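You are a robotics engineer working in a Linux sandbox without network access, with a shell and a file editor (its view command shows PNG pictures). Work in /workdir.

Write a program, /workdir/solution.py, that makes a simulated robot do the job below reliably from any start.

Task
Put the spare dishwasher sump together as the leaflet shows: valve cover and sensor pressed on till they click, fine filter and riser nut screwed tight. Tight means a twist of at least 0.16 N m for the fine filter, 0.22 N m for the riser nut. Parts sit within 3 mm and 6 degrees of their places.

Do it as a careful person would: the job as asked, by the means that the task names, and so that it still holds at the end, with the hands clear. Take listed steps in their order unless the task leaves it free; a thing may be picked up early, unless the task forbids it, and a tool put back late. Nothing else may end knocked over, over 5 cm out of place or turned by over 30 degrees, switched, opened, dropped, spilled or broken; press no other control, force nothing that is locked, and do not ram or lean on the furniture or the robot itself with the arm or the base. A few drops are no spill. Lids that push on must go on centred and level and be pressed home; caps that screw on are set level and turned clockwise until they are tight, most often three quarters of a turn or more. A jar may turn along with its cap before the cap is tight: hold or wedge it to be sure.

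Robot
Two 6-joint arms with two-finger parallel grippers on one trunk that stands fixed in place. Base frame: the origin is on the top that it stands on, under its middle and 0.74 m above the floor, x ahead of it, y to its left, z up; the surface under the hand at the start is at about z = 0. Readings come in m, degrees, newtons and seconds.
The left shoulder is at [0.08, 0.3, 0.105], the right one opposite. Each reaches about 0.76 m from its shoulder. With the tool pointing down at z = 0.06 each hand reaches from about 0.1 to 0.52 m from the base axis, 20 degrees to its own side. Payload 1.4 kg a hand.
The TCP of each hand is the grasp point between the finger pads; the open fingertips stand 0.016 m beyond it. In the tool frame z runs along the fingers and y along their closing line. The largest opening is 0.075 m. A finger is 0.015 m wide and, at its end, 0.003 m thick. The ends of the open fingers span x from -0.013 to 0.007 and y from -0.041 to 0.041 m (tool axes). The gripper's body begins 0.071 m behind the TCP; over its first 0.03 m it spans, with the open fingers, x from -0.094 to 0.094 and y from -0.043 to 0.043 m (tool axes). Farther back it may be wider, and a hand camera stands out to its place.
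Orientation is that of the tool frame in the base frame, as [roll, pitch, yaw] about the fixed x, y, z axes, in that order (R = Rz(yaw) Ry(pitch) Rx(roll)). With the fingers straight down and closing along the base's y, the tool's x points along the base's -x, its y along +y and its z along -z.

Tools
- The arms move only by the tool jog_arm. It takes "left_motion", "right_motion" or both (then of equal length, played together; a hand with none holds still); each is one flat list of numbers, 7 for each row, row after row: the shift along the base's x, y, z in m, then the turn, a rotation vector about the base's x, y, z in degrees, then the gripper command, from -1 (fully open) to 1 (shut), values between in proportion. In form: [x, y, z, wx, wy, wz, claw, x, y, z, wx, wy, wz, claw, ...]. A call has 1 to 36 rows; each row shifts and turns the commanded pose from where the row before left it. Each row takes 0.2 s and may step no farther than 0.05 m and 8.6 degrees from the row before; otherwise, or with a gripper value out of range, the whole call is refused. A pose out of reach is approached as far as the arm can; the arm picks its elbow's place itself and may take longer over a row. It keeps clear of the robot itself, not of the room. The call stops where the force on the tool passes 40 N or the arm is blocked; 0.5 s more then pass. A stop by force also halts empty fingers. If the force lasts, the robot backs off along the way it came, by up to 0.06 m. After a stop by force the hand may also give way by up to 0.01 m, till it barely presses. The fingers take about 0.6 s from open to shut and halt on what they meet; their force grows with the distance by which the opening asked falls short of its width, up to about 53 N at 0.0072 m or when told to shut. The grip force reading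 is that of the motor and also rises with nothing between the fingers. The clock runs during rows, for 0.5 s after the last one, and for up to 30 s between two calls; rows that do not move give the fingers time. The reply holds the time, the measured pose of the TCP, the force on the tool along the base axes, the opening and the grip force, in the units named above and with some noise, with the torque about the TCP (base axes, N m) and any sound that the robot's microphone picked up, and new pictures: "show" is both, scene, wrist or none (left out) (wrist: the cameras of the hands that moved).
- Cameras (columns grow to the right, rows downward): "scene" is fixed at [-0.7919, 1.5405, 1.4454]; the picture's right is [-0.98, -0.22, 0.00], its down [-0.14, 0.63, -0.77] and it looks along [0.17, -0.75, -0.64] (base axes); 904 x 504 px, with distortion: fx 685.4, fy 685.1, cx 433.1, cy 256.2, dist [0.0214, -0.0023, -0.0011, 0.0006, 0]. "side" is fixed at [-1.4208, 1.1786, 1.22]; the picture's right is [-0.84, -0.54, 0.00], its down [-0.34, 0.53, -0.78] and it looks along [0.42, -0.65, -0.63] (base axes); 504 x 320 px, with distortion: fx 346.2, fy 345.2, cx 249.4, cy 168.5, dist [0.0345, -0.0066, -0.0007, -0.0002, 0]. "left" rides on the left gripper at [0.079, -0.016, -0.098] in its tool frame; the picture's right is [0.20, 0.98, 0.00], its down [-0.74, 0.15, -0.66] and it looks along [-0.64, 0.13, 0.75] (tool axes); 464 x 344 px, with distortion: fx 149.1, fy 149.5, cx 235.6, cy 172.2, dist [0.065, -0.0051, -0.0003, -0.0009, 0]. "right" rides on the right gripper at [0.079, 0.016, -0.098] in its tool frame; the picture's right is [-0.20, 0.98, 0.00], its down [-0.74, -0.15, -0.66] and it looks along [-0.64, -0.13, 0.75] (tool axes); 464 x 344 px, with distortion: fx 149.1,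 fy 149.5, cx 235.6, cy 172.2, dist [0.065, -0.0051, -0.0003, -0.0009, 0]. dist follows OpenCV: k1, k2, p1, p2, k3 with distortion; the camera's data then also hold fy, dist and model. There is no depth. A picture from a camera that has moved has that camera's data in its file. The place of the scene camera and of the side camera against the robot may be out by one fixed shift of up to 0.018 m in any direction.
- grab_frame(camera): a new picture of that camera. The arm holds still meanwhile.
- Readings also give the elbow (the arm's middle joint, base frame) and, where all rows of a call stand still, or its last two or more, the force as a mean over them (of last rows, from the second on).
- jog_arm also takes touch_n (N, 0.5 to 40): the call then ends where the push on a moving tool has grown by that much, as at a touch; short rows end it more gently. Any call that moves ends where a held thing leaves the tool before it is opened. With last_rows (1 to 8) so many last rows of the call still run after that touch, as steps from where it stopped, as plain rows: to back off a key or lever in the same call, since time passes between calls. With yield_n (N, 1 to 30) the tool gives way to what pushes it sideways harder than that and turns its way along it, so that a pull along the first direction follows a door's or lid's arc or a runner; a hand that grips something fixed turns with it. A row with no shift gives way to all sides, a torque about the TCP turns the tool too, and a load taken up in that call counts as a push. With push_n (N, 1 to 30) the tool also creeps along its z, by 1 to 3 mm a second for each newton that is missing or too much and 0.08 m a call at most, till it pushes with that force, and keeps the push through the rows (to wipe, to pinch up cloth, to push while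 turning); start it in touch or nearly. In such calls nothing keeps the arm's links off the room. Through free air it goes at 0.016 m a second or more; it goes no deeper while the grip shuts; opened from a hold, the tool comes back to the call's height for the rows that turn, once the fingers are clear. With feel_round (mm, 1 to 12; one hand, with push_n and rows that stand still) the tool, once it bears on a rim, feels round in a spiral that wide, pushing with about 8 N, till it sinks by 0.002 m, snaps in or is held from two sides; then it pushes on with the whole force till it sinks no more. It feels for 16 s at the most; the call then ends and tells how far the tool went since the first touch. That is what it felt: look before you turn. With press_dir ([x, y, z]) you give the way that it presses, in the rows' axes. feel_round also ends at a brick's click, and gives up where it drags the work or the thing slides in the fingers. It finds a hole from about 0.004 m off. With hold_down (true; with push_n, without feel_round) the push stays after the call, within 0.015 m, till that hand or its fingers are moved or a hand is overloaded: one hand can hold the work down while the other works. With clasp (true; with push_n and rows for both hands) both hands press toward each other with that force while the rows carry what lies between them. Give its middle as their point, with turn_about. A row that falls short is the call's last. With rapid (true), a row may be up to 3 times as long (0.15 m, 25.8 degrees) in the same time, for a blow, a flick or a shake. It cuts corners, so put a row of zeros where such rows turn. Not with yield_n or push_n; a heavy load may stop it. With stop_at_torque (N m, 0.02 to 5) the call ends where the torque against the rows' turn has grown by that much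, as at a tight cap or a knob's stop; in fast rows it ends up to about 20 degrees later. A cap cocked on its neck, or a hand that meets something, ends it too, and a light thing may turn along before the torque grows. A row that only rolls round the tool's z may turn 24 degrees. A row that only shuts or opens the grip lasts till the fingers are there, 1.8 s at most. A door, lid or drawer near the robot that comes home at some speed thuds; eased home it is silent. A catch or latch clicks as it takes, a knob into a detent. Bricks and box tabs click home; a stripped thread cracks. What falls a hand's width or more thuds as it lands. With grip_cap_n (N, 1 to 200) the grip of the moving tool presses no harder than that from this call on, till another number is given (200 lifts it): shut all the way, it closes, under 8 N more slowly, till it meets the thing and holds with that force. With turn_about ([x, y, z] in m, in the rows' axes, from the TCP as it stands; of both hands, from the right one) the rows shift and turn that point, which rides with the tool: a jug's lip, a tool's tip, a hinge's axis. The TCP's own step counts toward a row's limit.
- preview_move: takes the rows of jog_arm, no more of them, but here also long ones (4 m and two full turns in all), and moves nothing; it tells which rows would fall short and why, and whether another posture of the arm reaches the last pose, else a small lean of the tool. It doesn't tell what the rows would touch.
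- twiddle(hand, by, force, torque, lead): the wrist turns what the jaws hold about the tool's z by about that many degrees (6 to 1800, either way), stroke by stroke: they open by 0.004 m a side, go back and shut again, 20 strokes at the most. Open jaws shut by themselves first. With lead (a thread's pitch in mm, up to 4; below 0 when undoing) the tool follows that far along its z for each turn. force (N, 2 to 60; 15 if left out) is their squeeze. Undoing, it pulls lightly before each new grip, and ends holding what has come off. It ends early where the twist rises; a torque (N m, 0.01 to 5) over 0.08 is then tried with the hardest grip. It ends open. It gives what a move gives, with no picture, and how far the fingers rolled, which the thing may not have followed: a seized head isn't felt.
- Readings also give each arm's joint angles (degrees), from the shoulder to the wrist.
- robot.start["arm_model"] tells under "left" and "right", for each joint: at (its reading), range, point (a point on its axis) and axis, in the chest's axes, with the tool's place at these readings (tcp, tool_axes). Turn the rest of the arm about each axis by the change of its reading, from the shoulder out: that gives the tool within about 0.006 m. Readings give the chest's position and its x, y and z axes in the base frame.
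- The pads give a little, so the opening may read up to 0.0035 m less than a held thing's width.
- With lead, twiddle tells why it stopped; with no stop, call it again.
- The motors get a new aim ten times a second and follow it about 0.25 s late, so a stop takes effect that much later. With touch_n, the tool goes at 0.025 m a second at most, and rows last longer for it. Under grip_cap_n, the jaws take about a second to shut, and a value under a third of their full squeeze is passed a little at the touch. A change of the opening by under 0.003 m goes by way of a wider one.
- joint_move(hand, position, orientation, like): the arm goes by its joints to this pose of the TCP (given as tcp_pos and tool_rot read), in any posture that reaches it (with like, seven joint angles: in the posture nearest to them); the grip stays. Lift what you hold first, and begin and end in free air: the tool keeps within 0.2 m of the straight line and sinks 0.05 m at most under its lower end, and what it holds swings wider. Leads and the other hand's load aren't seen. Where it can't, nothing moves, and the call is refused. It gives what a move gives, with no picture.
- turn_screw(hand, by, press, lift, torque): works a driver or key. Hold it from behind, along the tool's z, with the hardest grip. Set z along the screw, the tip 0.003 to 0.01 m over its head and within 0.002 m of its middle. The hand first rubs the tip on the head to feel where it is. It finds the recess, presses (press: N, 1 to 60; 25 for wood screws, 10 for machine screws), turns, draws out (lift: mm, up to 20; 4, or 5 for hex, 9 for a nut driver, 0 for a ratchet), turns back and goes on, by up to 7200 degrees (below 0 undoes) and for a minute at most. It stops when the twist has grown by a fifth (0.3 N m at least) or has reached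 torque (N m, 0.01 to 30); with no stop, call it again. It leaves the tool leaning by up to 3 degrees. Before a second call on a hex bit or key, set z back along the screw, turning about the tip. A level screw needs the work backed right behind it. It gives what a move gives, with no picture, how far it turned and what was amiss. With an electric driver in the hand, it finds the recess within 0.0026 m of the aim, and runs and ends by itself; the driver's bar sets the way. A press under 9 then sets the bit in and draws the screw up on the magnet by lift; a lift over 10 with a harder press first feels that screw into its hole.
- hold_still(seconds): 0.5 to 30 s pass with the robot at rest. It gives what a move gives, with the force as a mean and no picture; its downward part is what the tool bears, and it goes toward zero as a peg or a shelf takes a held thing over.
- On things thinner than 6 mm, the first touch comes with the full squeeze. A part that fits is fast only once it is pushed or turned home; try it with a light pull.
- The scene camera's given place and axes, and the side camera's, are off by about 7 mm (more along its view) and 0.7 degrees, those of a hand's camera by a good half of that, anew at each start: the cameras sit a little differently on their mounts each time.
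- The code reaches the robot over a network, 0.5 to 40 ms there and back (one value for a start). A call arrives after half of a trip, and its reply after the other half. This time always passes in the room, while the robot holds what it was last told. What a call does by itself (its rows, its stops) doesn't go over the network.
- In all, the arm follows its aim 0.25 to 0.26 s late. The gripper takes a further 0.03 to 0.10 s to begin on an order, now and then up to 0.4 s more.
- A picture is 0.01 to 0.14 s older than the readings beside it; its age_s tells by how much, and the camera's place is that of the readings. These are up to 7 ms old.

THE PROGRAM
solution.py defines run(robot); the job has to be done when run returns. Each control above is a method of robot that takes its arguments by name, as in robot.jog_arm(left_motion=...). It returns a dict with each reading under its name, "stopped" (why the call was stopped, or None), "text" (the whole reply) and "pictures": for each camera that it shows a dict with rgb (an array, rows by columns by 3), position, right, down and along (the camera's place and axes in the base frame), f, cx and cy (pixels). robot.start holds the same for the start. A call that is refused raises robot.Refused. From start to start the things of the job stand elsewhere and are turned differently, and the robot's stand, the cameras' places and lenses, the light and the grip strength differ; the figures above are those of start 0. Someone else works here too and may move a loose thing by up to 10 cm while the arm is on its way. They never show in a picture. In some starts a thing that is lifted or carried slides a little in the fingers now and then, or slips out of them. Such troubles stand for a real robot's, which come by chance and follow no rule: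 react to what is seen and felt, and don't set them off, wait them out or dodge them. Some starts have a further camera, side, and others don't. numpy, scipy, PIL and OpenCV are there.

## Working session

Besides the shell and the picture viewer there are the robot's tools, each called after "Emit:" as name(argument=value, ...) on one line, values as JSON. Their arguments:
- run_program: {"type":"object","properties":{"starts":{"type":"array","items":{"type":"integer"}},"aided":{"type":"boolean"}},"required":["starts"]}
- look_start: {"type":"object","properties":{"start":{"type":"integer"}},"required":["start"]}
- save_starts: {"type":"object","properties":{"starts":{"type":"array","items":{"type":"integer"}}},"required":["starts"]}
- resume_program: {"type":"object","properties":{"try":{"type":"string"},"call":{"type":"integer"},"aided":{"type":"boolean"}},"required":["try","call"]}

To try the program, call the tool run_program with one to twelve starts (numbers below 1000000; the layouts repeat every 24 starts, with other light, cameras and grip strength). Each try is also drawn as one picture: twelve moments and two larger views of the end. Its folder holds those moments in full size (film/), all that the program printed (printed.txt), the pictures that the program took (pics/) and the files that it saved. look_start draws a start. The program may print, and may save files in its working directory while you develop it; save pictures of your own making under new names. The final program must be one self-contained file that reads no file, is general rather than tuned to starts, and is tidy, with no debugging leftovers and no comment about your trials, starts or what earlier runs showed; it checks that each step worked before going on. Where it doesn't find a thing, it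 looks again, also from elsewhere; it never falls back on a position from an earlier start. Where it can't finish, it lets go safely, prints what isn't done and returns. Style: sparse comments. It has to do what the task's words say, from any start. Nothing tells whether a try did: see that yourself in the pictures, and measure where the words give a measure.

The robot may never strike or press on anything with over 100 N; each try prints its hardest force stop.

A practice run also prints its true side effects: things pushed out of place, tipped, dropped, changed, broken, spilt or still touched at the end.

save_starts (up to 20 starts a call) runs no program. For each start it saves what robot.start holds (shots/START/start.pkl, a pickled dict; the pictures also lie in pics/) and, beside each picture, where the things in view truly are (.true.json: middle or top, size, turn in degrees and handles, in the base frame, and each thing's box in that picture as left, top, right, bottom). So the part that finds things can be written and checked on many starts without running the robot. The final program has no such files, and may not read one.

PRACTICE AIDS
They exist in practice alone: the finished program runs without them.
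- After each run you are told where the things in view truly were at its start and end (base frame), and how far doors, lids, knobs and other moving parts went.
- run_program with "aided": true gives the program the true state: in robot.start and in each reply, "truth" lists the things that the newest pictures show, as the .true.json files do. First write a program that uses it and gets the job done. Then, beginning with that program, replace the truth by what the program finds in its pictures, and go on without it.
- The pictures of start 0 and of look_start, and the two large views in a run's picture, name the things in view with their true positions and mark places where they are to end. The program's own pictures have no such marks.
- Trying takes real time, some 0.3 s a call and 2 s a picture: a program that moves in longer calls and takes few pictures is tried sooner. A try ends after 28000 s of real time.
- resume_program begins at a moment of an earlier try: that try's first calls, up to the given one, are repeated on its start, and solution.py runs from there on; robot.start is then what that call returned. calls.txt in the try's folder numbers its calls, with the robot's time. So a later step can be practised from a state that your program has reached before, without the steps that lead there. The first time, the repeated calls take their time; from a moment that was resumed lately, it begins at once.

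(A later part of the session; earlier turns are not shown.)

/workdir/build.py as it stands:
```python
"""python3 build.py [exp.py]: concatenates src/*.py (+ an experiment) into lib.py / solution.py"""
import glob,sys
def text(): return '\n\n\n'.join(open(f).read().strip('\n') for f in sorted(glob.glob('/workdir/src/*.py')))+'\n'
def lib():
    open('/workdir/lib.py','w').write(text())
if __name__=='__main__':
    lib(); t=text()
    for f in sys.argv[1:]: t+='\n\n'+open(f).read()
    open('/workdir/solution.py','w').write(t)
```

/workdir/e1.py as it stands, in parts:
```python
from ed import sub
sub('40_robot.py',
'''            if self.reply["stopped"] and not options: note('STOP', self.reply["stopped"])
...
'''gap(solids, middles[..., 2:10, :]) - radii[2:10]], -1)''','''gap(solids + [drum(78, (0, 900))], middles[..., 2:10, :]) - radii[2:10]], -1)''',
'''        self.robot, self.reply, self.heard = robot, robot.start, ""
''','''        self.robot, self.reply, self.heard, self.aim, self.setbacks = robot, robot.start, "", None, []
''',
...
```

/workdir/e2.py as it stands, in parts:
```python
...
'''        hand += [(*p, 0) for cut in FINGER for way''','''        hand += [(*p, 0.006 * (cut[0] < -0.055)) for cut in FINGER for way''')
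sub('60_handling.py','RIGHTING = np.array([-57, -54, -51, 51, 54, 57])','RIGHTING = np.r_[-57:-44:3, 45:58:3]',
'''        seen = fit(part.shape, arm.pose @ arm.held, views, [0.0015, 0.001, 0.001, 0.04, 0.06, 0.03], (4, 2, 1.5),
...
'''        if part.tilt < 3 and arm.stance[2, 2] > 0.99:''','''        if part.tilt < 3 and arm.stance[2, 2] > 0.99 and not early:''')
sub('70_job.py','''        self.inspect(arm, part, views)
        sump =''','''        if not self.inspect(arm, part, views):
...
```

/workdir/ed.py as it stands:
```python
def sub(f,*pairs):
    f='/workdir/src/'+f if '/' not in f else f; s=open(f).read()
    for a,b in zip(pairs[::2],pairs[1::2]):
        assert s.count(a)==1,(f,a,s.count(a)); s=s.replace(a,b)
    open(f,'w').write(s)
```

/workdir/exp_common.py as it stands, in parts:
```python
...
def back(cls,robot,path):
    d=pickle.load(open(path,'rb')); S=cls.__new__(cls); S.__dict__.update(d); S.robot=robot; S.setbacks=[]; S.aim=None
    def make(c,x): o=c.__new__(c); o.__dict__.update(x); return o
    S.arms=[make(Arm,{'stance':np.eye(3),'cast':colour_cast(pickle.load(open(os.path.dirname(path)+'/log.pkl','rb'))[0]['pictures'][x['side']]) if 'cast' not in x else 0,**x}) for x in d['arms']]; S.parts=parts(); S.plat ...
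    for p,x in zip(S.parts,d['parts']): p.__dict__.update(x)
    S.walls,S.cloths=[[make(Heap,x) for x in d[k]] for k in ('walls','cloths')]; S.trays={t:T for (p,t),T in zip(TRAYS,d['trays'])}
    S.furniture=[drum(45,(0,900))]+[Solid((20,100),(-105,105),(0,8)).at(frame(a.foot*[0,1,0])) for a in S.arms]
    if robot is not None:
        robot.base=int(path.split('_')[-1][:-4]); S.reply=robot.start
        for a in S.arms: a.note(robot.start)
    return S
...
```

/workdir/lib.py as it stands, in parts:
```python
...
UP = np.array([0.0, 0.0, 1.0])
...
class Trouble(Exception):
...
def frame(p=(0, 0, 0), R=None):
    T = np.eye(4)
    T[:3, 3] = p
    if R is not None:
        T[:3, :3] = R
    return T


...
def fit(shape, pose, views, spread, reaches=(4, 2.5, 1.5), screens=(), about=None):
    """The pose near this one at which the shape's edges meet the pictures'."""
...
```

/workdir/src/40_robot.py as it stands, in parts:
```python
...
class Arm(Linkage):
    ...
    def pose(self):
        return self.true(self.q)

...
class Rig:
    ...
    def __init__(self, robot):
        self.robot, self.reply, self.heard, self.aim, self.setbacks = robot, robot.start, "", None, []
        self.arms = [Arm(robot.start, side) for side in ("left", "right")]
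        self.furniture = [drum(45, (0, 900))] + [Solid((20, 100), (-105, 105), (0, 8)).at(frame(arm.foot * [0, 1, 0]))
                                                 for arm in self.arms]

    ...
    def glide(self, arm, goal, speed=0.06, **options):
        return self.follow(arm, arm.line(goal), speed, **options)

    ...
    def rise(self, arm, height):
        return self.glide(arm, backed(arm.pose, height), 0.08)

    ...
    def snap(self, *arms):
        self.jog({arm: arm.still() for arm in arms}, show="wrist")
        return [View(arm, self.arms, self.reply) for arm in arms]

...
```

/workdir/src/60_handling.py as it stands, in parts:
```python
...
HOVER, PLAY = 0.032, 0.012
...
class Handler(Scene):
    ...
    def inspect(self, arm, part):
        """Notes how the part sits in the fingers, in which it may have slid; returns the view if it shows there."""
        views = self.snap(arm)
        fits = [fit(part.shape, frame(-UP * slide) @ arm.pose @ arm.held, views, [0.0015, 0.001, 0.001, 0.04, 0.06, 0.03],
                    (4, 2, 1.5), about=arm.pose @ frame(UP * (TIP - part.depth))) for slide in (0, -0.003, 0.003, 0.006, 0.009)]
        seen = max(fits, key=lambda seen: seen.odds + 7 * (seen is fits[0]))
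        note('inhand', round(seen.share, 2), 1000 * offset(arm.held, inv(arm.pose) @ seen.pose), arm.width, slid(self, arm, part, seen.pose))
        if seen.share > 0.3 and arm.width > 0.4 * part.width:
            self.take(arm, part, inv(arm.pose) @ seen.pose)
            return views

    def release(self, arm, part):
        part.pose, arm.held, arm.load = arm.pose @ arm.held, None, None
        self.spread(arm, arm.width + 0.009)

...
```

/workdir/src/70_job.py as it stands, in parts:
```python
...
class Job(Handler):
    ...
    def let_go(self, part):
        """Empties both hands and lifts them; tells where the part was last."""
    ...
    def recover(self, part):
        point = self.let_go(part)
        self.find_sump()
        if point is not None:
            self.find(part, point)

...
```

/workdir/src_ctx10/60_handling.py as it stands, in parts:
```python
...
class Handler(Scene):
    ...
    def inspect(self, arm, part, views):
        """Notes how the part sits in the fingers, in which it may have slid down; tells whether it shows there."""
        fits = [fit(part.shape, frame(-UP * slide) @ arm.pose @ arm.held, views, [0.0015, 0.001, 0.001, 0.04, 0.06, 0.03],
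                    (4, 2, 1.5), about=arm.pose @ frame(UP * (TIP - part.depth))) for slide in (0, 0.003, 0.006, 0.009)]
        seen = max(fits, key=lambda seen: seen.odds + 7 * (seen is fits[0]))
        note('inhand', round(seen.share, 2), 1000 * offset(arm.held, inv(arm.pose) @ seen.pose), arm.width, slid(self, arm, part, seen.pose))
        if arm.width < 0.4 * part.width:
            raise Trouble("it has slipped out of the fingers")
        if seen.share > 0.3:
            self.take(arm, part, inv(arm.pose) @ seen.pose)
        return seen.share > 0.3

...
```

```bash
cd /workdir && cat ed.py && python3 - <<'E'
from ed import sub
sub('40_robot.py','self.robot, self.reply, self.heard, self.aim, self.setbacks = robot, robot.start, "", None, []',
 'self.robot, self.reply, self.heard = robot, robot.start, ""\n        self.aim, self.setbacks = (None, None), []')
sub('60_handling.py','''        views = self.snap(arm)
        fits = [fit(part.shape, frame(-UP * slide)''','''        views = self.snap(arm)
        if arm.width < min(0.4 * part.width, 0.004):
            raise Trouble("it has slipped out of the fingers")
        fits = [fit(part.shape, frame(-UP * slide)''',
'if seen.share > 0.3 and arm.width > 0.4 * part.width:','if seen.share > 0.3:')
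sub('70_job.py','''        self.let_go(part)
        raise Trouble(f"the {part.name} could not be fitted")
''','''        self.give_up(part)
        raise Trouble(f"the {part.name} could not be fitted")

    def give_up(self, part):
        """Lays the part aside, or failing that lowers it onto whatever is below."""
        with suppress(Trouble):
            self.let_go(part)
        for arm in self.arms:
            if arm.held is not None:
                self.glide(arm, frame(-UP * arm.pose[2, 3]) @ arm.pose, touch_n=7)
                self.release(arm, part)
                self.rise(arm, HOVER)
''')
E
sed -i 's/S.aim=None/S.aim=(None,None)/' exp_common.py; ./mk.sh 030_start90@127; cat t22.py; cat t30.py; ls runs | tail -12
```

```text
def sub(f,*pairs):
    f='/workdir/src/'+f if '/' not in f else f; s=open(f).read()
    for a,b in zip(pairs[::2],pairs[1::2]):
        assert s.count(a)==1,(f,a,s.count(a)); s=s.replace(a,b)
    open(f,'w').write(s)
from off import *
np.set_printoptions(precision=0)
runs=[SURVEYS[int(a)] for a in sys.argv[1:]] or SURVEYS
for run in runs:
    S=surv(run); t0=time.time(); S.chart(S.views); out=[]
    shift=np.array(S.truth['spare sump unit']['centre'])-carry(S.sump,[0.0155,0,0.041])
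    for p in S.parts:
        t=S.truth.get(p.name); n=p.name.split()[1][:4]
        if t and norm(np.array(t['centre'])-S.first[p.name]['centre'])>0.005: n+='(moved)'
        if p.pose is None: out.append(n+':NONE'); continue
        if t is None: out.append(n+':?'); continue
        d=1000*(np.array(t['centre'])-p.middle-shift*[1,1,0]); bad=norm(d[:2])>9 or abs(d[2])>2.5 or abs(t.get('tilt',0)-p.tilt)>10 and n[:4]!='ball'
        if bad or 'moved' in n or t.get('tilt',0)>20 and n[:4]!='ball': out.append(f"{n}:{'BAD' if bad else ''}{d} tilt {p.tilt:.0f}/{t.get('tilt')}")
    print(int(run[-2:])%24,run,len(S.views),'%.0fs'%(time.time()-t0),'trays',[T is not None for T in S.trays.values()].count(True),*out,flush=True)
    pickle.dump(([p.pose for p in S.parts],S.sump,list(S.trays.values()),[h.__dict__ for h in S.walls+S.cloths]),open(f'runs/{run}/chart.pkl','wb'))
from off import *
import lib; np.set_printoptions(precision=0)
class Done(Exception): pass
def pick(s,part,way,slide=np.zeros(3)): s.got=(way,slide); raise Done
Job.pick=pick
for n in map(int,sys.argv[1:]):
    S=charted(n); out=[]
    for p in S.parts:
        if p.pose is None: out.append(p.name.split()[1][:4]+':none'); continue
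        t0=time.time(); cov=S.covered(p); plan=None if cov else S.plan(p); nm=p.name.split()[1][:4]
        if plan is None:
            try: S.extract(p)
            except Done: w,sl=S.got; out.append(f"{nm}:{'COV' if cov else 'EXTR'}({w.arm.side[0]} c{w.cost:.1f} o{1000*w.opening:.0f} yaw{deg(hand_yaw(w.hand)):.0f} p{deg(np.arcsin(w.hand[2,0])):.0f} {1000*sl[:2]} {time.time()-t0:.0f}s)")
            except Trouble as e: out.append(f'{nm}:IMPOSSIBLE')
        else: out.append(f"{nm}:{plan[0].arm.side[0]}{'' if plan[2] else '+'}{price(plan):.1f}")
        p.pose,p.done=S.sump@p.home,True
    print(n,*out,flush=True)
029_start80
029_start83
029_start84
029_start85
030_start87
030_start88
030_start90
030_start91
030_start93
030_start94
030_start95
030_start98
```

```bash
cd /workdir && cat off.py | head -80; (timeout 570 python3 t22.py 0 1 2 3 4 5 6 7 8 9 10 11 > /tmp/a.txt 2>&1 & timeout 570 python3 t22.py 12 13 14 15 16 17 18 19 20 21 22 23 > /tmp/b.txt 2>&1; wait); cat /tmp/a.txt /tmp/b.txt
```

```text
import build; build.lib()
from lib import *
import lib as _lib; _lib.note=_lib.tru=_lib.slid=lambda *a: None
import pickle,sys,time,glob,json,os
np.set_printoptions(precision=4,suppress=True,linewidth=170)
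def loadlog(run,upto=999):
    L=pickle.load(open(f'runs/{run}/log.pkl','rb')); arms=[Linkage(L[0],h) for h in ('left','right')]; V=[]
    for i,r in enumerate(L[:upto+1]):
        for a in arms:
            if a.side in r.get('pictures',{}): V.append(View(a,arms,r)); V[-1].i=i
    return L,arms,V
def report(arms,V):
    for a in arms:
        t=a.errors; print(a.side[0],'dq',deg(t[:6]).round(1),'base',(1000*t[6:9]).round(1),deg(t[9:12]).round(2),'sag',deg(t[12:15]).round(2),'mount',(1000*t[15:18]).round(1),deg(t[18:]).round(2))
    d=np.array([v.slop for v in V]); print('  slop',(1000*d[:,:3].std(0)).round(2),deg(d[:,3:].std(0)).round(3))
def crop(v,P,half,px=480,gamma=0.75,img=None):
    P=np.array(P,float); d=P-v.eye; L=norm(d); z=d/L; x=np.cross(z,UP)
    if norm(x)<0.15: x=-v.pose[:3,0]; x=x-z*(x@z)
    x/=norm(x); y=np.cross(z,x); s=(np.arange(px)-px/2+0.5)/px*2*half
    uv=v.project(P+s[None,:,None]*x+s[:,None,None]*y)
    im=sample(v.colours if img is None else img,uv,cv2.INTER_CUBIC,cv2.BORDER_CONSTANT).clip(0,255)
    eye=v.eye.copy()
    f=lambda Q: (lambda w:(np.stack([w@x,w@y],-1)/(w@z)[...,None]*L/(2*half)*px+px/2-0.5))(np.asarray(Q)-eye)
    return np.ascontiguousarray((255*(im[...,::-1]/255.)**gamma).astype(np.uint8)),f
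def dots(im,uv,col=(0,0,255),r=1.2):
    for q in np.reshape(uv,(-1,2)):
        if np.abs(q).max()<5000: cv2.circle(im,tuple((q*16).astype(int)),int(r*16),col,-1,cv2.LINE_AA,4)
def label(im,t): cv2.putText(im,str(t),(2,13),0,0.45,(0,0,255),1); return im
def tile(ims,cols,out='v/a.png'):
    ims=list(ims)
    while len(ims)%cols: ims.append(np.zeros_like(ims[0]))
    cv2.imwrite(out,np.vstack([np.hstack(ims[i:i+cols]) for i in range(0,len(ims),cols)]))
def truth(L,upto=None):
    D={}
    for r in L[:upto]:
        for t in r.get('truth',[]): D[t['name']]=t
    return D
def cal(run):
    f=f'runs/{run}/cal.pkl'; L,arms,V=loadlog(run)
    if not os.path.exists(f):
        calibrate(arms,V[:20],True)
        for v in V: v.update()
        calibrate(arms,V[:40],False); pickle.dump(([a.errors for a in arms],[v.slop for v in V]),open(f,'wb'))
    E,S=pickle.load(open(f,'rb'))
    for a,e in zip(arms,E): a.errors=e
    for v,s in zip(V,S): v.slop=s; v.update()
    return L,arms,V
def scene(run):
    L,arms,V=cal(run)
    class R: start=L[0]
    S=Scene(R)
    for a,b in zip(S.arms,arms): a.errors=b.errors; a.note(L[-1])
    S.views=V; return L,S
def stored(n):
    S=pickle.load(open(f'runs/008_start{n}/scene.pkl','rb')); S.__class__=Handler; P=parts()
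    for a,b in zip(P,S.parts): a.pose=b.pose
    S.parts=P; S.plate=P[4]; return S
def film(run,calls,point,half=0.04,px=260,cols=6,state=None):
    """crops of the hand pictures of these calls round a point (sump frame mm, or 'tcp')"""
    L=pickle.load(open(f'runs/{run}/log.pkl','rb')); st=state or sorted(glob.glob(f'runs/{run}/state_*.pkl'))[0]; d=pickle.load(open(st,'rb')); arms=[]
    for x in d['arms']: a=Arm.__new__(Arm); a.__dict__.update(x); arms.append(a)
    base=int(open(f'runs/{run}/base.txt').read()) if os.path.exists(f'runs/{run}/base.txt') else 0; ims=[]; V=[]
    for i,r in enumerate(L):
        if i+base in calls:
            for a in arms:
                if a.side in r.get('pictures',{}):
                    v=View(a,arms,r); v.i=i+base; V.append(v); P=carry(v.hand,[0,0,0.01]) if point=='tcp' else carry(d['sump'],np.array(point)/1000); ims.append(label(crop(v,P,half,px)[0],i+base))
    if ims: tile(ims,min(cols,len(ims)))
    return L,V,d
def state(run,n):
    d=pickle.load(open(f'runs/{run}/state_{n}.pkl','rb')); arms=[]
    for x in d['arms']: a=Arm.__new__(Arm); a.__dict__.update(x); arms.append(a)
    return d,arms
def views(run,arms,calls):
    L=pickle.load(open(f'runs/{run}/log.pkl','rb')); base=int(open(f'runs/{run}/base.txt').read()); V=[]
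    for i in calls:
        for a in arms:
            if a.side in L[i-base].get('pictures',{}): V.append(View(a,arms,L[i-base])); V[-1].i=i; V[-1].truth={t['name']:t for t in L[i-base].get('truth',[])}
    return V
def overlay(v,items,P,half=0.03,px=500):
0 008_start24 34 16s trays 2
1 026_start25 34 15s trays 2
2 008_start26 34 15s trays 2
3 024_start27 34 15s trays 2
4 025_start28 34 15s trays 2 sens:[-0. -1. -0.] tilt 93/90
5 024_start29 34 15s trays 2 filt(moved):NONE
6 008_start30 34 16s trays 2
7 025_start31 34 15s trays 2
8 025_start32 33 16s trays 2
9 025_start33 34 67s trays 2 sens:[-1.  1.  0.] tilt 180/180 stra(moved):NONE
10 025_start34 34 16s trays 2 filt(moved):[-5. -2.  0.] tilt 0/0
11 026_start35 34 15s trays 2
12 026_start36 34 16s trays 2
13 026_start37 34 15s trays 2
14 008_start38 34 16s trays 2 sens:[-5. -2. -0.] tilt 92/90
15 026_start39 34 16s trays 2
16 026_start40 34 15s trays 2 sens:[-1. -0. -0.] tilt 85/90
17 008_start41 34 14s trays 2
18 026_start42 27 14s trays 2
19 026_start43 34 16s trays 2
20 026_start44 34 15s trays 2 sens:[-0. -0. -0.] tilt 93/90
21 026_start45 34 15s trays 2
22 026_start46 34 16s trays 2
23 026_start47 33 15s trays 2
```

```bash
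cd /workdir && (timeout 570 python3 t30.py 0 1 2 3 4 5 6 7 8 9 10 11 > /tmp/a.txt 2>&1 & timeout 570 python3 t30.py 12 13 14 15 16 17 18 19 20 21 22 23 > /tmp/b.txt 2>&1; wait); cat /tmp/a.txt /tmp/b.txt
```

```text
0 seal:l0.9 ball:l0.8 sens:l0.6 cove:l0.8 plat:l0.4 nut:r+1.3 filt:r+0.8 stra:r+0.4
1 seal:l0.8 ball:l0.9 sens:r0.8 cove:r+1.5 plat:l0.4 nut:l0.5 filt:r+0.3 stra:l+0.6
2 seal:l0.8 ball:r0.9 sens:l0.5 cove:l0.7 plat:l+0.6 nut:r+1.3 filt:l0.2 stra:COV(r c1.4 o42 yaw95 p0 [-2. 30.] 4s)
3 seal:l0.8 ball:l0.8 sens:r1.6 cove:r+1.6 plat:l0.2 nut:r+1.3 filt:l0.4 stra:r+1.1
4 seal:l0.7 ball:l0.8 sens:EXTR(r c0.7 o31 yaw-19 p0 [0. 0.] 1s) cove:l0.8 plat:l+0.4 nut:r+1.6 filt:l1.1 stra:r+0.5
5 seal:l0.8 ball:r1.2 sens:r0.7 cove:r+1.7 plat:l0.2 nut:r+1.3 filt:none stra:r+0.3
6 seal:r0.8 ball:r0.8 sens:r0.5 cove:COV(r c6.2 o35 yaw75 p20 [ 8. 29.] 2s) plat:r0.5 nut:r0.6 filt:r0.2 stra:COV(r c1.7 o43 yaw-63 p-20 [-14.  27.] 3s)
7 seal:l0.8 ball:l0.9 sens:l0.5 cove:r+1.5 plat:l+0.5 nut:COV(r c1.6 o48 yaw120 p0 [-15.  26.] 2s) filt:l0.7 stra:COV(r c1.2 o43 yaw73 p-0 [ 9. 29.] 3s)
8 seal:l0.8 ball:l0.8 sens:r1.4 cove:l0.7 plat:l0.3 nut:l0.5 filt:r+0.3 stra:r+0.9
9 seal:l0.8 ball:l0.8 sens:l+5.4 cove:l0.8 plat:l0.2 nut:l0.5 filt:r+1.1 stra:none
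10 seal:l0.8 ball:r0.8 sens:r0.5 cove:COV(r c9.8 o41 yaw75 p0 [ 5. 17.] 2s) plat:l0.3 nut:r0.7 filt:r0.7 stra:r+0.5
11 seal:l0.8 ball:l0.9 sens:l0.5 cove:r+1.6 plat:l0.7 nut:r+1.5 filt:l0.2 stra:r+0.5
12 seal:l0.8 ball:l0.8 sens:l0.5 cove:r+1.5 plat:l0.2 nut:l0.7 filt:r+0.3 stra:r+0.4
13 seal:l0.8 ball:l0.8 sens:l0.5 cove:l0.8 plat:l0.2 nut:r+2.0 filt:l0.3 stra:COV(r c0.7 o61 yaw84 p-0 [ 3. 30.] 4s)
14 seal:l0.8 ball:r1.1 sens:r+1.9 cove:r+1.6 plat:l0.9 nut:COV(r c3.5 o48 yaw120 p20 [-15.  26.] 2s) filt:l0.2 stra:l+0.9
15 seal:l0.8 ball:r1.0 sens:r0.7 cove:r+1.6 plat:l+0.4 nut:r+1.4 filt:r+0.8 stra:r+0.6
16 seal:l0.8 ball:l0.8 sens:r+1.4 cove:r+1.5 plat:l0.3 nut:l0.5 filt:r+0.3 stra:r+0.5
17 seal:l0.8 ball:r1.4 sens:r0.5 cove:r0.7 plat:l+0.6 nut:r0.6 filt:r0.2 stra:COV(r c5.1 o38 yaw81 p20 [ 5. 30.] 3s)
18 seal:l0.9 ball:l0.9 sens:r0.7 cove:l1.0 plat:l0.3 nut:r+1.4 filt:l0.3 stra:r+0.5
19 seal:l0.7 ball:l0.9 sens:l0.5 cove:l0.7 plat:l0.3 nut:l0.5 filt:l0.3 stra:r+0.5
20 seal:l0.8 ball:r1.1 sens:l+6.7 cove:r+1.6 plat:l0.2 nut:l0.5 filt:r+0.3 stra:r+0.5
21 seal:l0.7 ball:r0.8 sens:r+1.1 cove:l0.9 plat:l+0.6 nut:r+1.4 filt:r+0.3 stra:l0.4
22 seal:l0.7 ball:l0.8 sens:r+1.0 cove:l0.7 plat:l0.1 nut:COV(r c2.8 o48 yaw135 p20 [-21.  21.] 2s) filt:r+0.4 stra:l0.4
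23 seal:l0.8 ball:l0.9 sens:r+0.8 cove:l0.7 plat:l0.4 nut:l0.7 filt:l0.3 stra:l0.4
```

Emit:
resume_program(try="030_start90", call=127, aided=true)

```text
start 90: the program ran to its end; ended at 705 s after 269 calls; force stops 0; side effects: none; picture: runs/031_start90/film.png
truly, at the start (base frame, m): spare sump unit middle [0.31, 0.151, 0.041], turned -86.0 degrees; riser seal middle [0.203, 0.39, 0.016], turned -88.0 degrees; sieve plate middle [0.279, 0.486, 0.024], turned 45.0 degrees; coarse strainer middle [0.386, -0.154, 0.029], turned -104.0 degrees; valve cover middle [0.209, -0.146, 0.013], turned 67.0 degrees; fine filter middle [0.363, -0.027, 0.038], turned -90.0 degrees; riser nut middle [0.261, -0.233, 0.009], turned -48.0 degrees; red tea towel middle [0.35, -0.323, 0.021], its own corners [[0.225, -0.327, 0.001], [0.316, -0.373, 0.001], [0.49, -0.273, 0.001], [0.38, -0.37, 0.023]], 19% lying open; blue parts tray middle [0.281, 0.393, 0.008], turned -88.0 degrees; beige parts tray middle [0.301, -0.079, 0.007], turned -90.0 degrees; sump leaflet middle [0.586, 0.156, 0.133], turned -90.0 degrees; green glass cloth middle [0.303, 0.647, 0.022], its own corners [[0.358, 0.699, 0.006], [0.318, 0.6, 0.001], [0.367, 0.618, 0.032], [0.236, 0.772, 0.001]], 25% lying open; beige narrow tray middle [0.311, -0.184, -0.305], turned -90.0 degrees
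truly, at the end (base frame, m): spare sump unit middle [0.31, 0.151, 0.041], turned -86.0 degrees; riser seal middle [0.315, 0.103, 0.057], turned 172.0 degrees; sieve plate middle [0.292, 0.149, 0.072], turned -86.0 degrees; coarse strainer middle [0.29, 0.191, 0.077], turned 93.0 degrees; valve cover middle [0.265, 0.136, 0.051], turned 84.0 degrees; fine filter middle [0.289, 0.191, 0.048], turned 83.0 degrees; riser nut middle [0.315, 0.103, 0.073], turned 146.0 degrees; blue parts tray middle [0.281, 0.393, 0.008], turned -88.0 degrees; red tea towel middle [0.35, -0.323, 0.021], its own corners [[0.225, -0.327, 0.001], [0.316, -0.373, 0.001], [0.49, -0.273, 0.001], [0.38, -0.37, 0.023]], 19% lying open; green glass cloth middle [0.303, 0.647, 0.022], its own corners [[0.358, 0.698, 0.006], [0.318, 0.6, 0.001], [0.367, 0.618, 0.032], [0.236, 0.772, 0.001]], 25% lying open; beige parts tray middle [0.301, -0.078, 0.007], turned -91.0 degrees; sump leaflet middle [0.586, 0.156, 0.133], turned -90.0 degrees
The sump is assembled.
```

```bash
cd /workdir && cat n.sh && W=150 ./n.sh 031_start90 | head -60
```

```text
#!/bin/bash
# n.sh [run] : notes of a run (default: last)
r=${1:-$(ls runs | tail -1)}; sed "s/'size': \[[^]]*\], //; s/'centre': //; s/np.float64//g; s/  */ /g" runs/$r/notes.txt | cut -c1-${W:-220}
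127 KEEP
129 hover valve cover 0.84 [ 2.6 0.5 0. 0.1 -0. -0. ]
131 down [-0.4 0.6 -1.5 1.5 -3.6 -0.2]
135 grip 0.0284 35.8 [-0.2 -0.1 0.8 -5.4 1.7 -1.6]
135 wedged
138 inhand 0.91 [ 0.5 -0. -0.4 -1.7 -2.7 0. ] 0.0284 (array([ 4.8, -3.9, 1. ]), 0)
140 inhand 1 [ 0.6 0.4 -1.4 -9.3 -37.6 0.3] 0.0284 (array([ 8.2, -5.2, -0.2]), 1)
140 sump 0.74 [ 0.5 -0.2 -0. -1.6 -0.3 0.6]
142 peck [-1. 0.2 0.3 4.8 4.1 1.2] [ 0.4 -0.5 5.4]
143 peck [-0.4 -0.2 5.6 3.3 3.1 3.1] [-0.6 0.5 0. ]
146 sump 0.87 [-0.1 -0.2 0.2 -1.4 1.2 0.5]
146 place valve cover 0.9 [ 0.8 0.3 1.1 0.6 0.6 -0. ] {[0.265, 0.135, 0.053], 'tilt': 0} 0.96
146 KEEP
151 press [ -0.6 -0.2 -1.1 -13.1 -2. 0.4] [-0.1 0.8 9.6] snap
153 sump 0.83 [-0.2 -0.6 -0.2 -1.1 -0.4 -3.2]
153 place valve cover 0.9 [ 0.5 0.4 -0. -1.1 -2.2 0. ] {[0.265, 0.135, 0.051], 'tilt': 0} 0.95
153 KEEP
155 hover sieve plate 0.82 [-0.1 0.9 -0.2 -0.3 -0.2 0.3]
157 down [ 1. 0.5 1.7 4.2 -5.5 2.7]
161 grip 0.0096 51.9 [-0.1 -0.2 0.6 1.7 1.9 -1. ]
163 inhand 0.77 [ 0.3 0.5 -0.1 -1.9 0.4 -0.4] 0.0096 (array([13.5, -5.7, 1.1]), 2)
165 inhand 0.8 [ 0.2 0.1 -0.1 11.5 3.6 -3.3] 0.0096 (array([ 8.5, -4.9, 0.9]), 3)
165 sump 0.85 [0.9 0.1 0.4 0.1 0.1 5. ]
169 peck [-0.3 -1. 4.3 2.6 3.2 1. ] [ 0.8 -0.9 -0.5]
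174 in [ 1.7 1.1 1. -2.7 0.5 -0.9] [ 1.8 -0.9 -0.4]
175 draw [-0.9 -1.6 0.5 -2.9 -2. 0.8] [ 1.2 0.2 -0.7]
179 sump 0.93 [ 0. -0.7 1.2 -0.8 -1.4 1.1]
179 place sieve plate 0.87 [ 0.6 -0.3 -1.6 -4.7 2.8 3.9] {[0.292, 0.149, 0.072], 'tilt': 0} True
179 KEEP
179 KEEP
182 hover riser nut 0.88 [ 0.2 -0.3 -0. 0. -0.2 -0. ]
187 down [ 0.2 0.3 -1. -8.8 0.7 3.6]
188 grip 0.0364 51.7 [ 0.5 0.3 -0.2 -2.2 -5.3 4.8]
190 inhand 0.74 [-0.3 -0.1 1. 20.9 -4.7 1.6] 0.0364 (array([ 5.1, -4.6, 1.2]), 0)
192 inhand 0.83 [ -0.3 -0.1 -0.8 3.5 -98.7 -0.4] 0.0364 (array([ 7.2, -3.1, 0.8]), 1)
195 setdown [-0.6 0.9 1.4 -2.3 2. -0. ] riser nut {[0.126, -0.062, 0.011], 'tilt': 6}
197 KEEP
200 hover riser nut 0.88 [ 1.5 -0.9 -0.2 0. -0.3 0. ]
202 down [-0. 0.8 -0.6 -0.1 -0.2 -0.4]
207 grip 0.0366 51.9 [ 0.1 0.8 -0.4 3.2 0.3 1.2]
209 inhand 0.67 [ -1.3 0.3 0.9 17.2 -86.9 0.7] 0.0366 (array([ 6.6, -3.2, 1.6]), 0)
211 inhand 0.67 [-0.6 -0.2 1. 25. -3.2 1. ] 0.0366 (array([ 8.1, -6.6, 2.5]), 4)
211 sump 0.65 [-0.1 -0.8 1. 0.4 0. 3.2]
213 peck [-0.1 0.4 2.7 3.7 1.5 -3.3] [0.5 0.2 2.2]
214 more [-0.1 0.5 2.8 5.2 4.6 -3.8] [ 1.8 -0.9 4.4]
215 peck [ 0.4 -0.8 2.7 4.5 -0.9 -4.8] [-0.4 0. 1.3]
216 more [ 0.4 -0.6 2.9 4.5 -0.9 -4.8] [ 1.3 -0.7 3.9]
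221 in [ 0.4 -0.8 4.4 -7.4 -12.9 -0.3] [ 2.8 -0.9 4.1]
224 sump 0.64 [ 0. -0.6 1.2 0.7 -0. 1.1]
224 place riser nut 0.74 [ 0.6 -0.2 4.4 78.5 29.5 -0.2] {[0.315, 0.099, 0.084], 'tilt': 24} 0.97
224 KEEP
228 stroke 0.0372 120 [ 0.6 -1.9 -0.7] [ 2.3 -2. 2.8] [5. 0. 0.] 
233 stroke 0.0368 4 [ 0.3 -0.3 -0.1] [-0.7 0.9 -1.1] [-32. -55. -3.] stopped in row 4 (left hand): the torque 
239 stroke 0.0368 119 [ 0.3 -0.8 -0.8] [-0.6 -0.1 0.2] [ 4. -18. 6.] 
244 stroke 0.0364 119 [-0. -1.1 -1.3] [ 1.6 -1. 0.7] [-11. -1. 6.] 
249 stroke 0.0368 120 [ 0.2 -1. -1.3] [ 1.4 -3.4 0.3] [3. 2. 8.] 
254 stroke 0.0368 119 [-0. -1. -1.1] [-0.1 -0.1 -0.7] [ 12. -19. 6.] 
259 stroke 0.0368 119 [-0.5 -0.6 -1.8] [-1.4 1.5 -0.2] [14. 4. 4.] 
265 stroke 0.0364 119 [ 0.1 -1.6 0.4] [-2.2 1. -0.2] [-9. -4. 5.] 
272 stroke 0.0368 120 [ 0.8 -1.1 -0.3] [ 0.7 -1. 2.3] [ 10. -19. 3.] 
```

View /workdir/runs/031_start90/film.png

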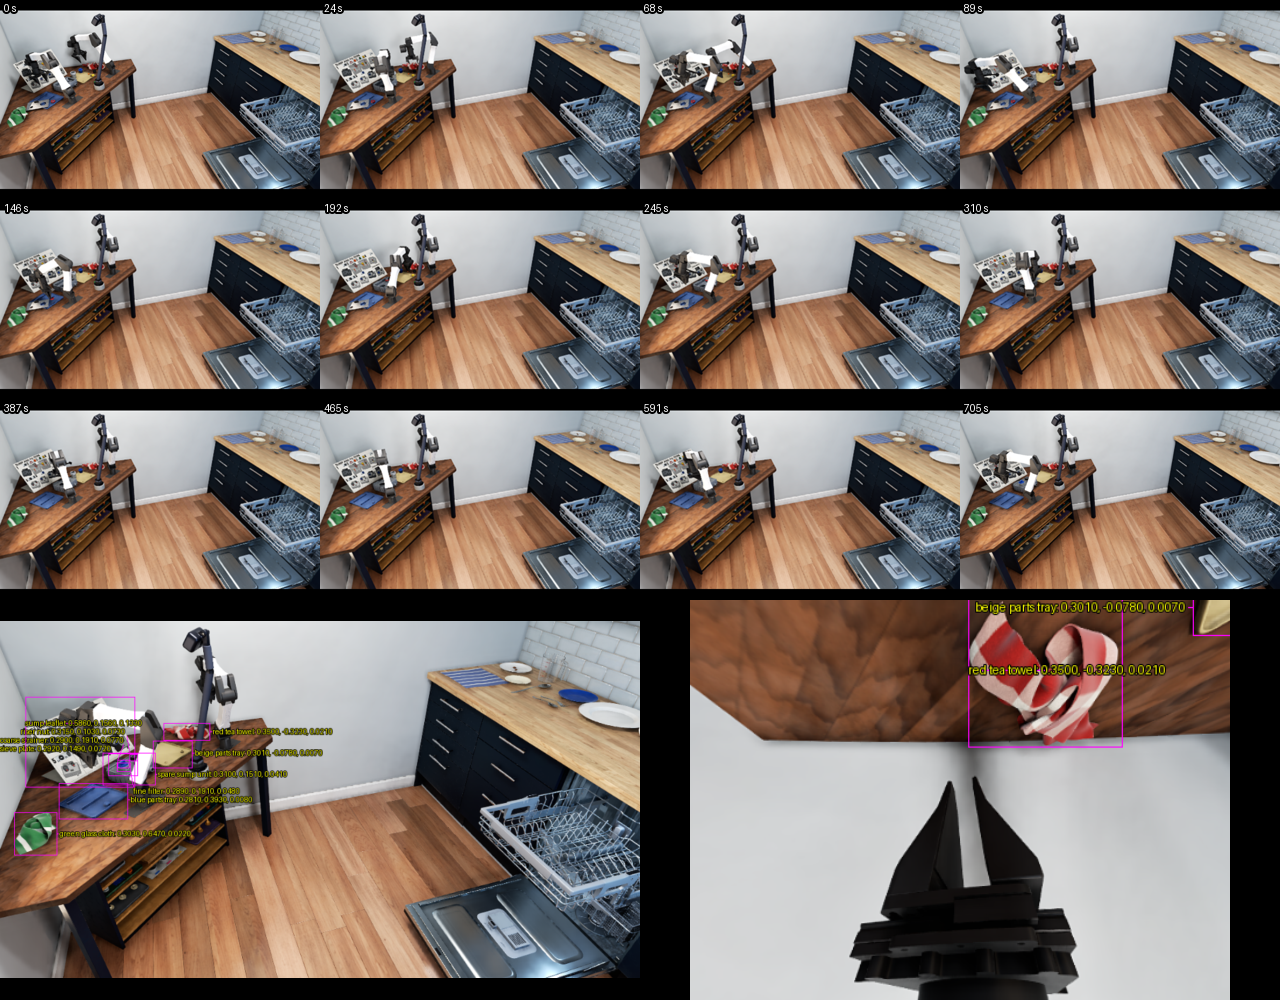

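```bash
cd /workdir && W=150 ./n.sh 031_start90 | sed -n 61,140p; cat runs/031_start90/printed.txt | tail -5
```

```text
280 stroke 0.0366 119 [-0.2 -0.5 -1. ] [ 2.3 -1.3 2.7] [10. 24. 4.] 
285 stroke 0.0362 119 [ 0.4 -1.7 -0.9] [-1.1 0. 0.1] [-19. -27. 1.] 
291 stroke 0.0368 11 [ 0.4 -0.6 -0. ] [ 1.7 -0.4 -0.3] [ 9. 29. -8.] stopped in row 5 (left hand): the torque 
296 stroke 0.0364 1 [ 0.4 -0.1 -0.6] [-0.5 0. 0.4] [-30. -46. 6.] stopped in row 3 (left hand): the torque 
299 sump 0.62 [ 0.1 -0.1 1.2 1. -0.1 1.1]
299 place riser nut 0.66 [ 0.6 0.9 -2.2 -1.2 6.2 -0. ] {[0.315, 0.103, 0.073], 'tilt': 0} 0.96
299 KEEP
301 hover fine filter 0.72 [-0.5 -0.2 0. -0.3 -0.3 -0. ]
307 down [ 0.8 -0.3 2.9 -4.4 -5. -0.1]
311 grip 0.0526 52 [-0.5 0.1 -0.7 3.5 6.5 -0.7]
313 inhand 0.87 [-0.6 -1. -0.2 22.3 -6.6 0.3] 0.0526 (array([ 6.3, -6.3, -0.2]), 0)
315 inhand 0.79 [ 3.5 -0.1 -0.6 -2.1 44.9 0.8] 0.0526 (array([10.2, -4.1, -0.3]), 2)
315 sump 0.79 [-0.1 -0.1 0.9 -0. 0.3 3.3]
318 peck [ 0.1 -1. 1.5 -0.5 3. 3.8] [1.4 0.2 4. ]
319 more [ 0.3 -0.4 1.7 0.5 6.7 5.6] [ 0.9 -0.1 6.7]
320 peck [ 0.9 -0.1 1.6 -1.7 1.9 3.8] [0.6 0.2 3.3]
321 more [ 0.9 -0.1 1.7 -1.7 1.9 3.8] [0.8 0.3 6.4]
322 peck [ 0.7 2.3 4.4 3.9 -7.3 -1.4] [ 0.2 -0.2 0. ]
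327 peck [-0.1 0.6 1.9 2. 3.3 3.8] [ 0.1 -0.2 0.2]
328 more [-0.4 0.2 5.5 3.1 4.4 5.5] [-0.6 -0.4 -1. ]
330 in [-0.3 0.4 0.3 -1.7 -8.4 3.2] [ 0.3 -0.5 1.8]
333 sump 0.79 [-0.6 -0. 0.4 2. 0.9 1.5]
333 place fine filter 0.78 [-0.2 -0. 1.9 -3.3 6.1 0. ] {[0.289, 0.191, 0.051], 'tilt': 0} 0.96
333 KEEP
337 stroke 0.0522 120 [-0.5 -0.2 -1.1] [-2.8 0.2 0.5] [ 1. -1. 6.] 
343 stroke 0.0524 51 [ 1. -0.3 -0.5] [1.1 0.6 0.5] [-13. 8. -9.] stopped in row 15 (left hand): the torqu 
350 stroke 0.0528 1 [ 0.2 0.8 -0.6] [-0.2 -0.3 0.5] [ 7. 3. -13.] stopped in row 3 (left hand): the torque 
353 sump 0.82 [-0.2 -0. 0.3 1.7 0.4 2. ]
353 place fine filter 0.84 [ 0.1 -0.2 -1.6 -13.6 -2.4 0. ] {[0.289, 0.191, 0.048], 'tilt': 0} 0.93
353 KEEP
356 hover coarse strainer 0.69 [-1.9 2.8 -0.3 -0.6 -0.2 -8.5]
362 down [ 0.1 0.6 -2.1 -4.6 8.1 0.3]
367 grip 0.007 40.1 [-0.5 -0.1 0.3 6.2 0.3 -0.6]
369 inhand 0.87 [ 0.8 0.1 0.6 -9.6 28.7 -5.9] 0.007 (array([ 5.3, -7.6, 0.6]), 1)
371 inhand 0.94 [ 0.9 0.3 -0.7 -7. 14.7 -10.2] 0.007 (array([ 6.9, -3.7, 0.6]), 1)
373 setdown [-0.2 -0.1 -0.2 0.1 -4.2 1.7] coarse strainer {[0.127, -0.063, 0.026], 'tilt': 3}
375 KEEP
378 hover coarse strainer 0.64 [ 0.6 -0.2 0.2 -0.5 -0.1 -2.7]
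381 down [ 0.4 -0.6 1.4 -0.7 2.2 1.6]
383 grip 0.007 41.6 [ 0.3 -0.2 -0.1 1.2 -4.8 -0.2]
385 inhand 0.85 [ 0.4 -0.4 -0.7 8.3 18.8 -13.6] 0.007 (array([ 6.6, -2.6, -1.1]), 0)
387 inhand 0.75 [ 0.5 -0.4 1.2 10.4 36.5 1.1] 0.007 (array([ 9.7, -6.1, 1. ]), 1)
387 sump 0.69 [ 0.4 0.8 1.4 -0.9 -0.3 0.5]
389 peck [-0.7 0.1 4.7 -4.9 1.4 -2. ] [0. 0.7 0.4]
392 in [-0. -0.2 1. -3.8 -1.6 0.3] [ 0.8 -0.3 0.1]
395 sump 0.69 [ 0.1 0.6 1.3 -0.4 0.3 1.3]
395 place coarse strainer 0.7 [ 0.4 -1.3 -1.3 10.5 18.7 -1.2] {[0.29, 0.191, 0.077], 'tilt': 0} 0.92
395 KEEP
396 END 765 11
The sump is assembled.
```

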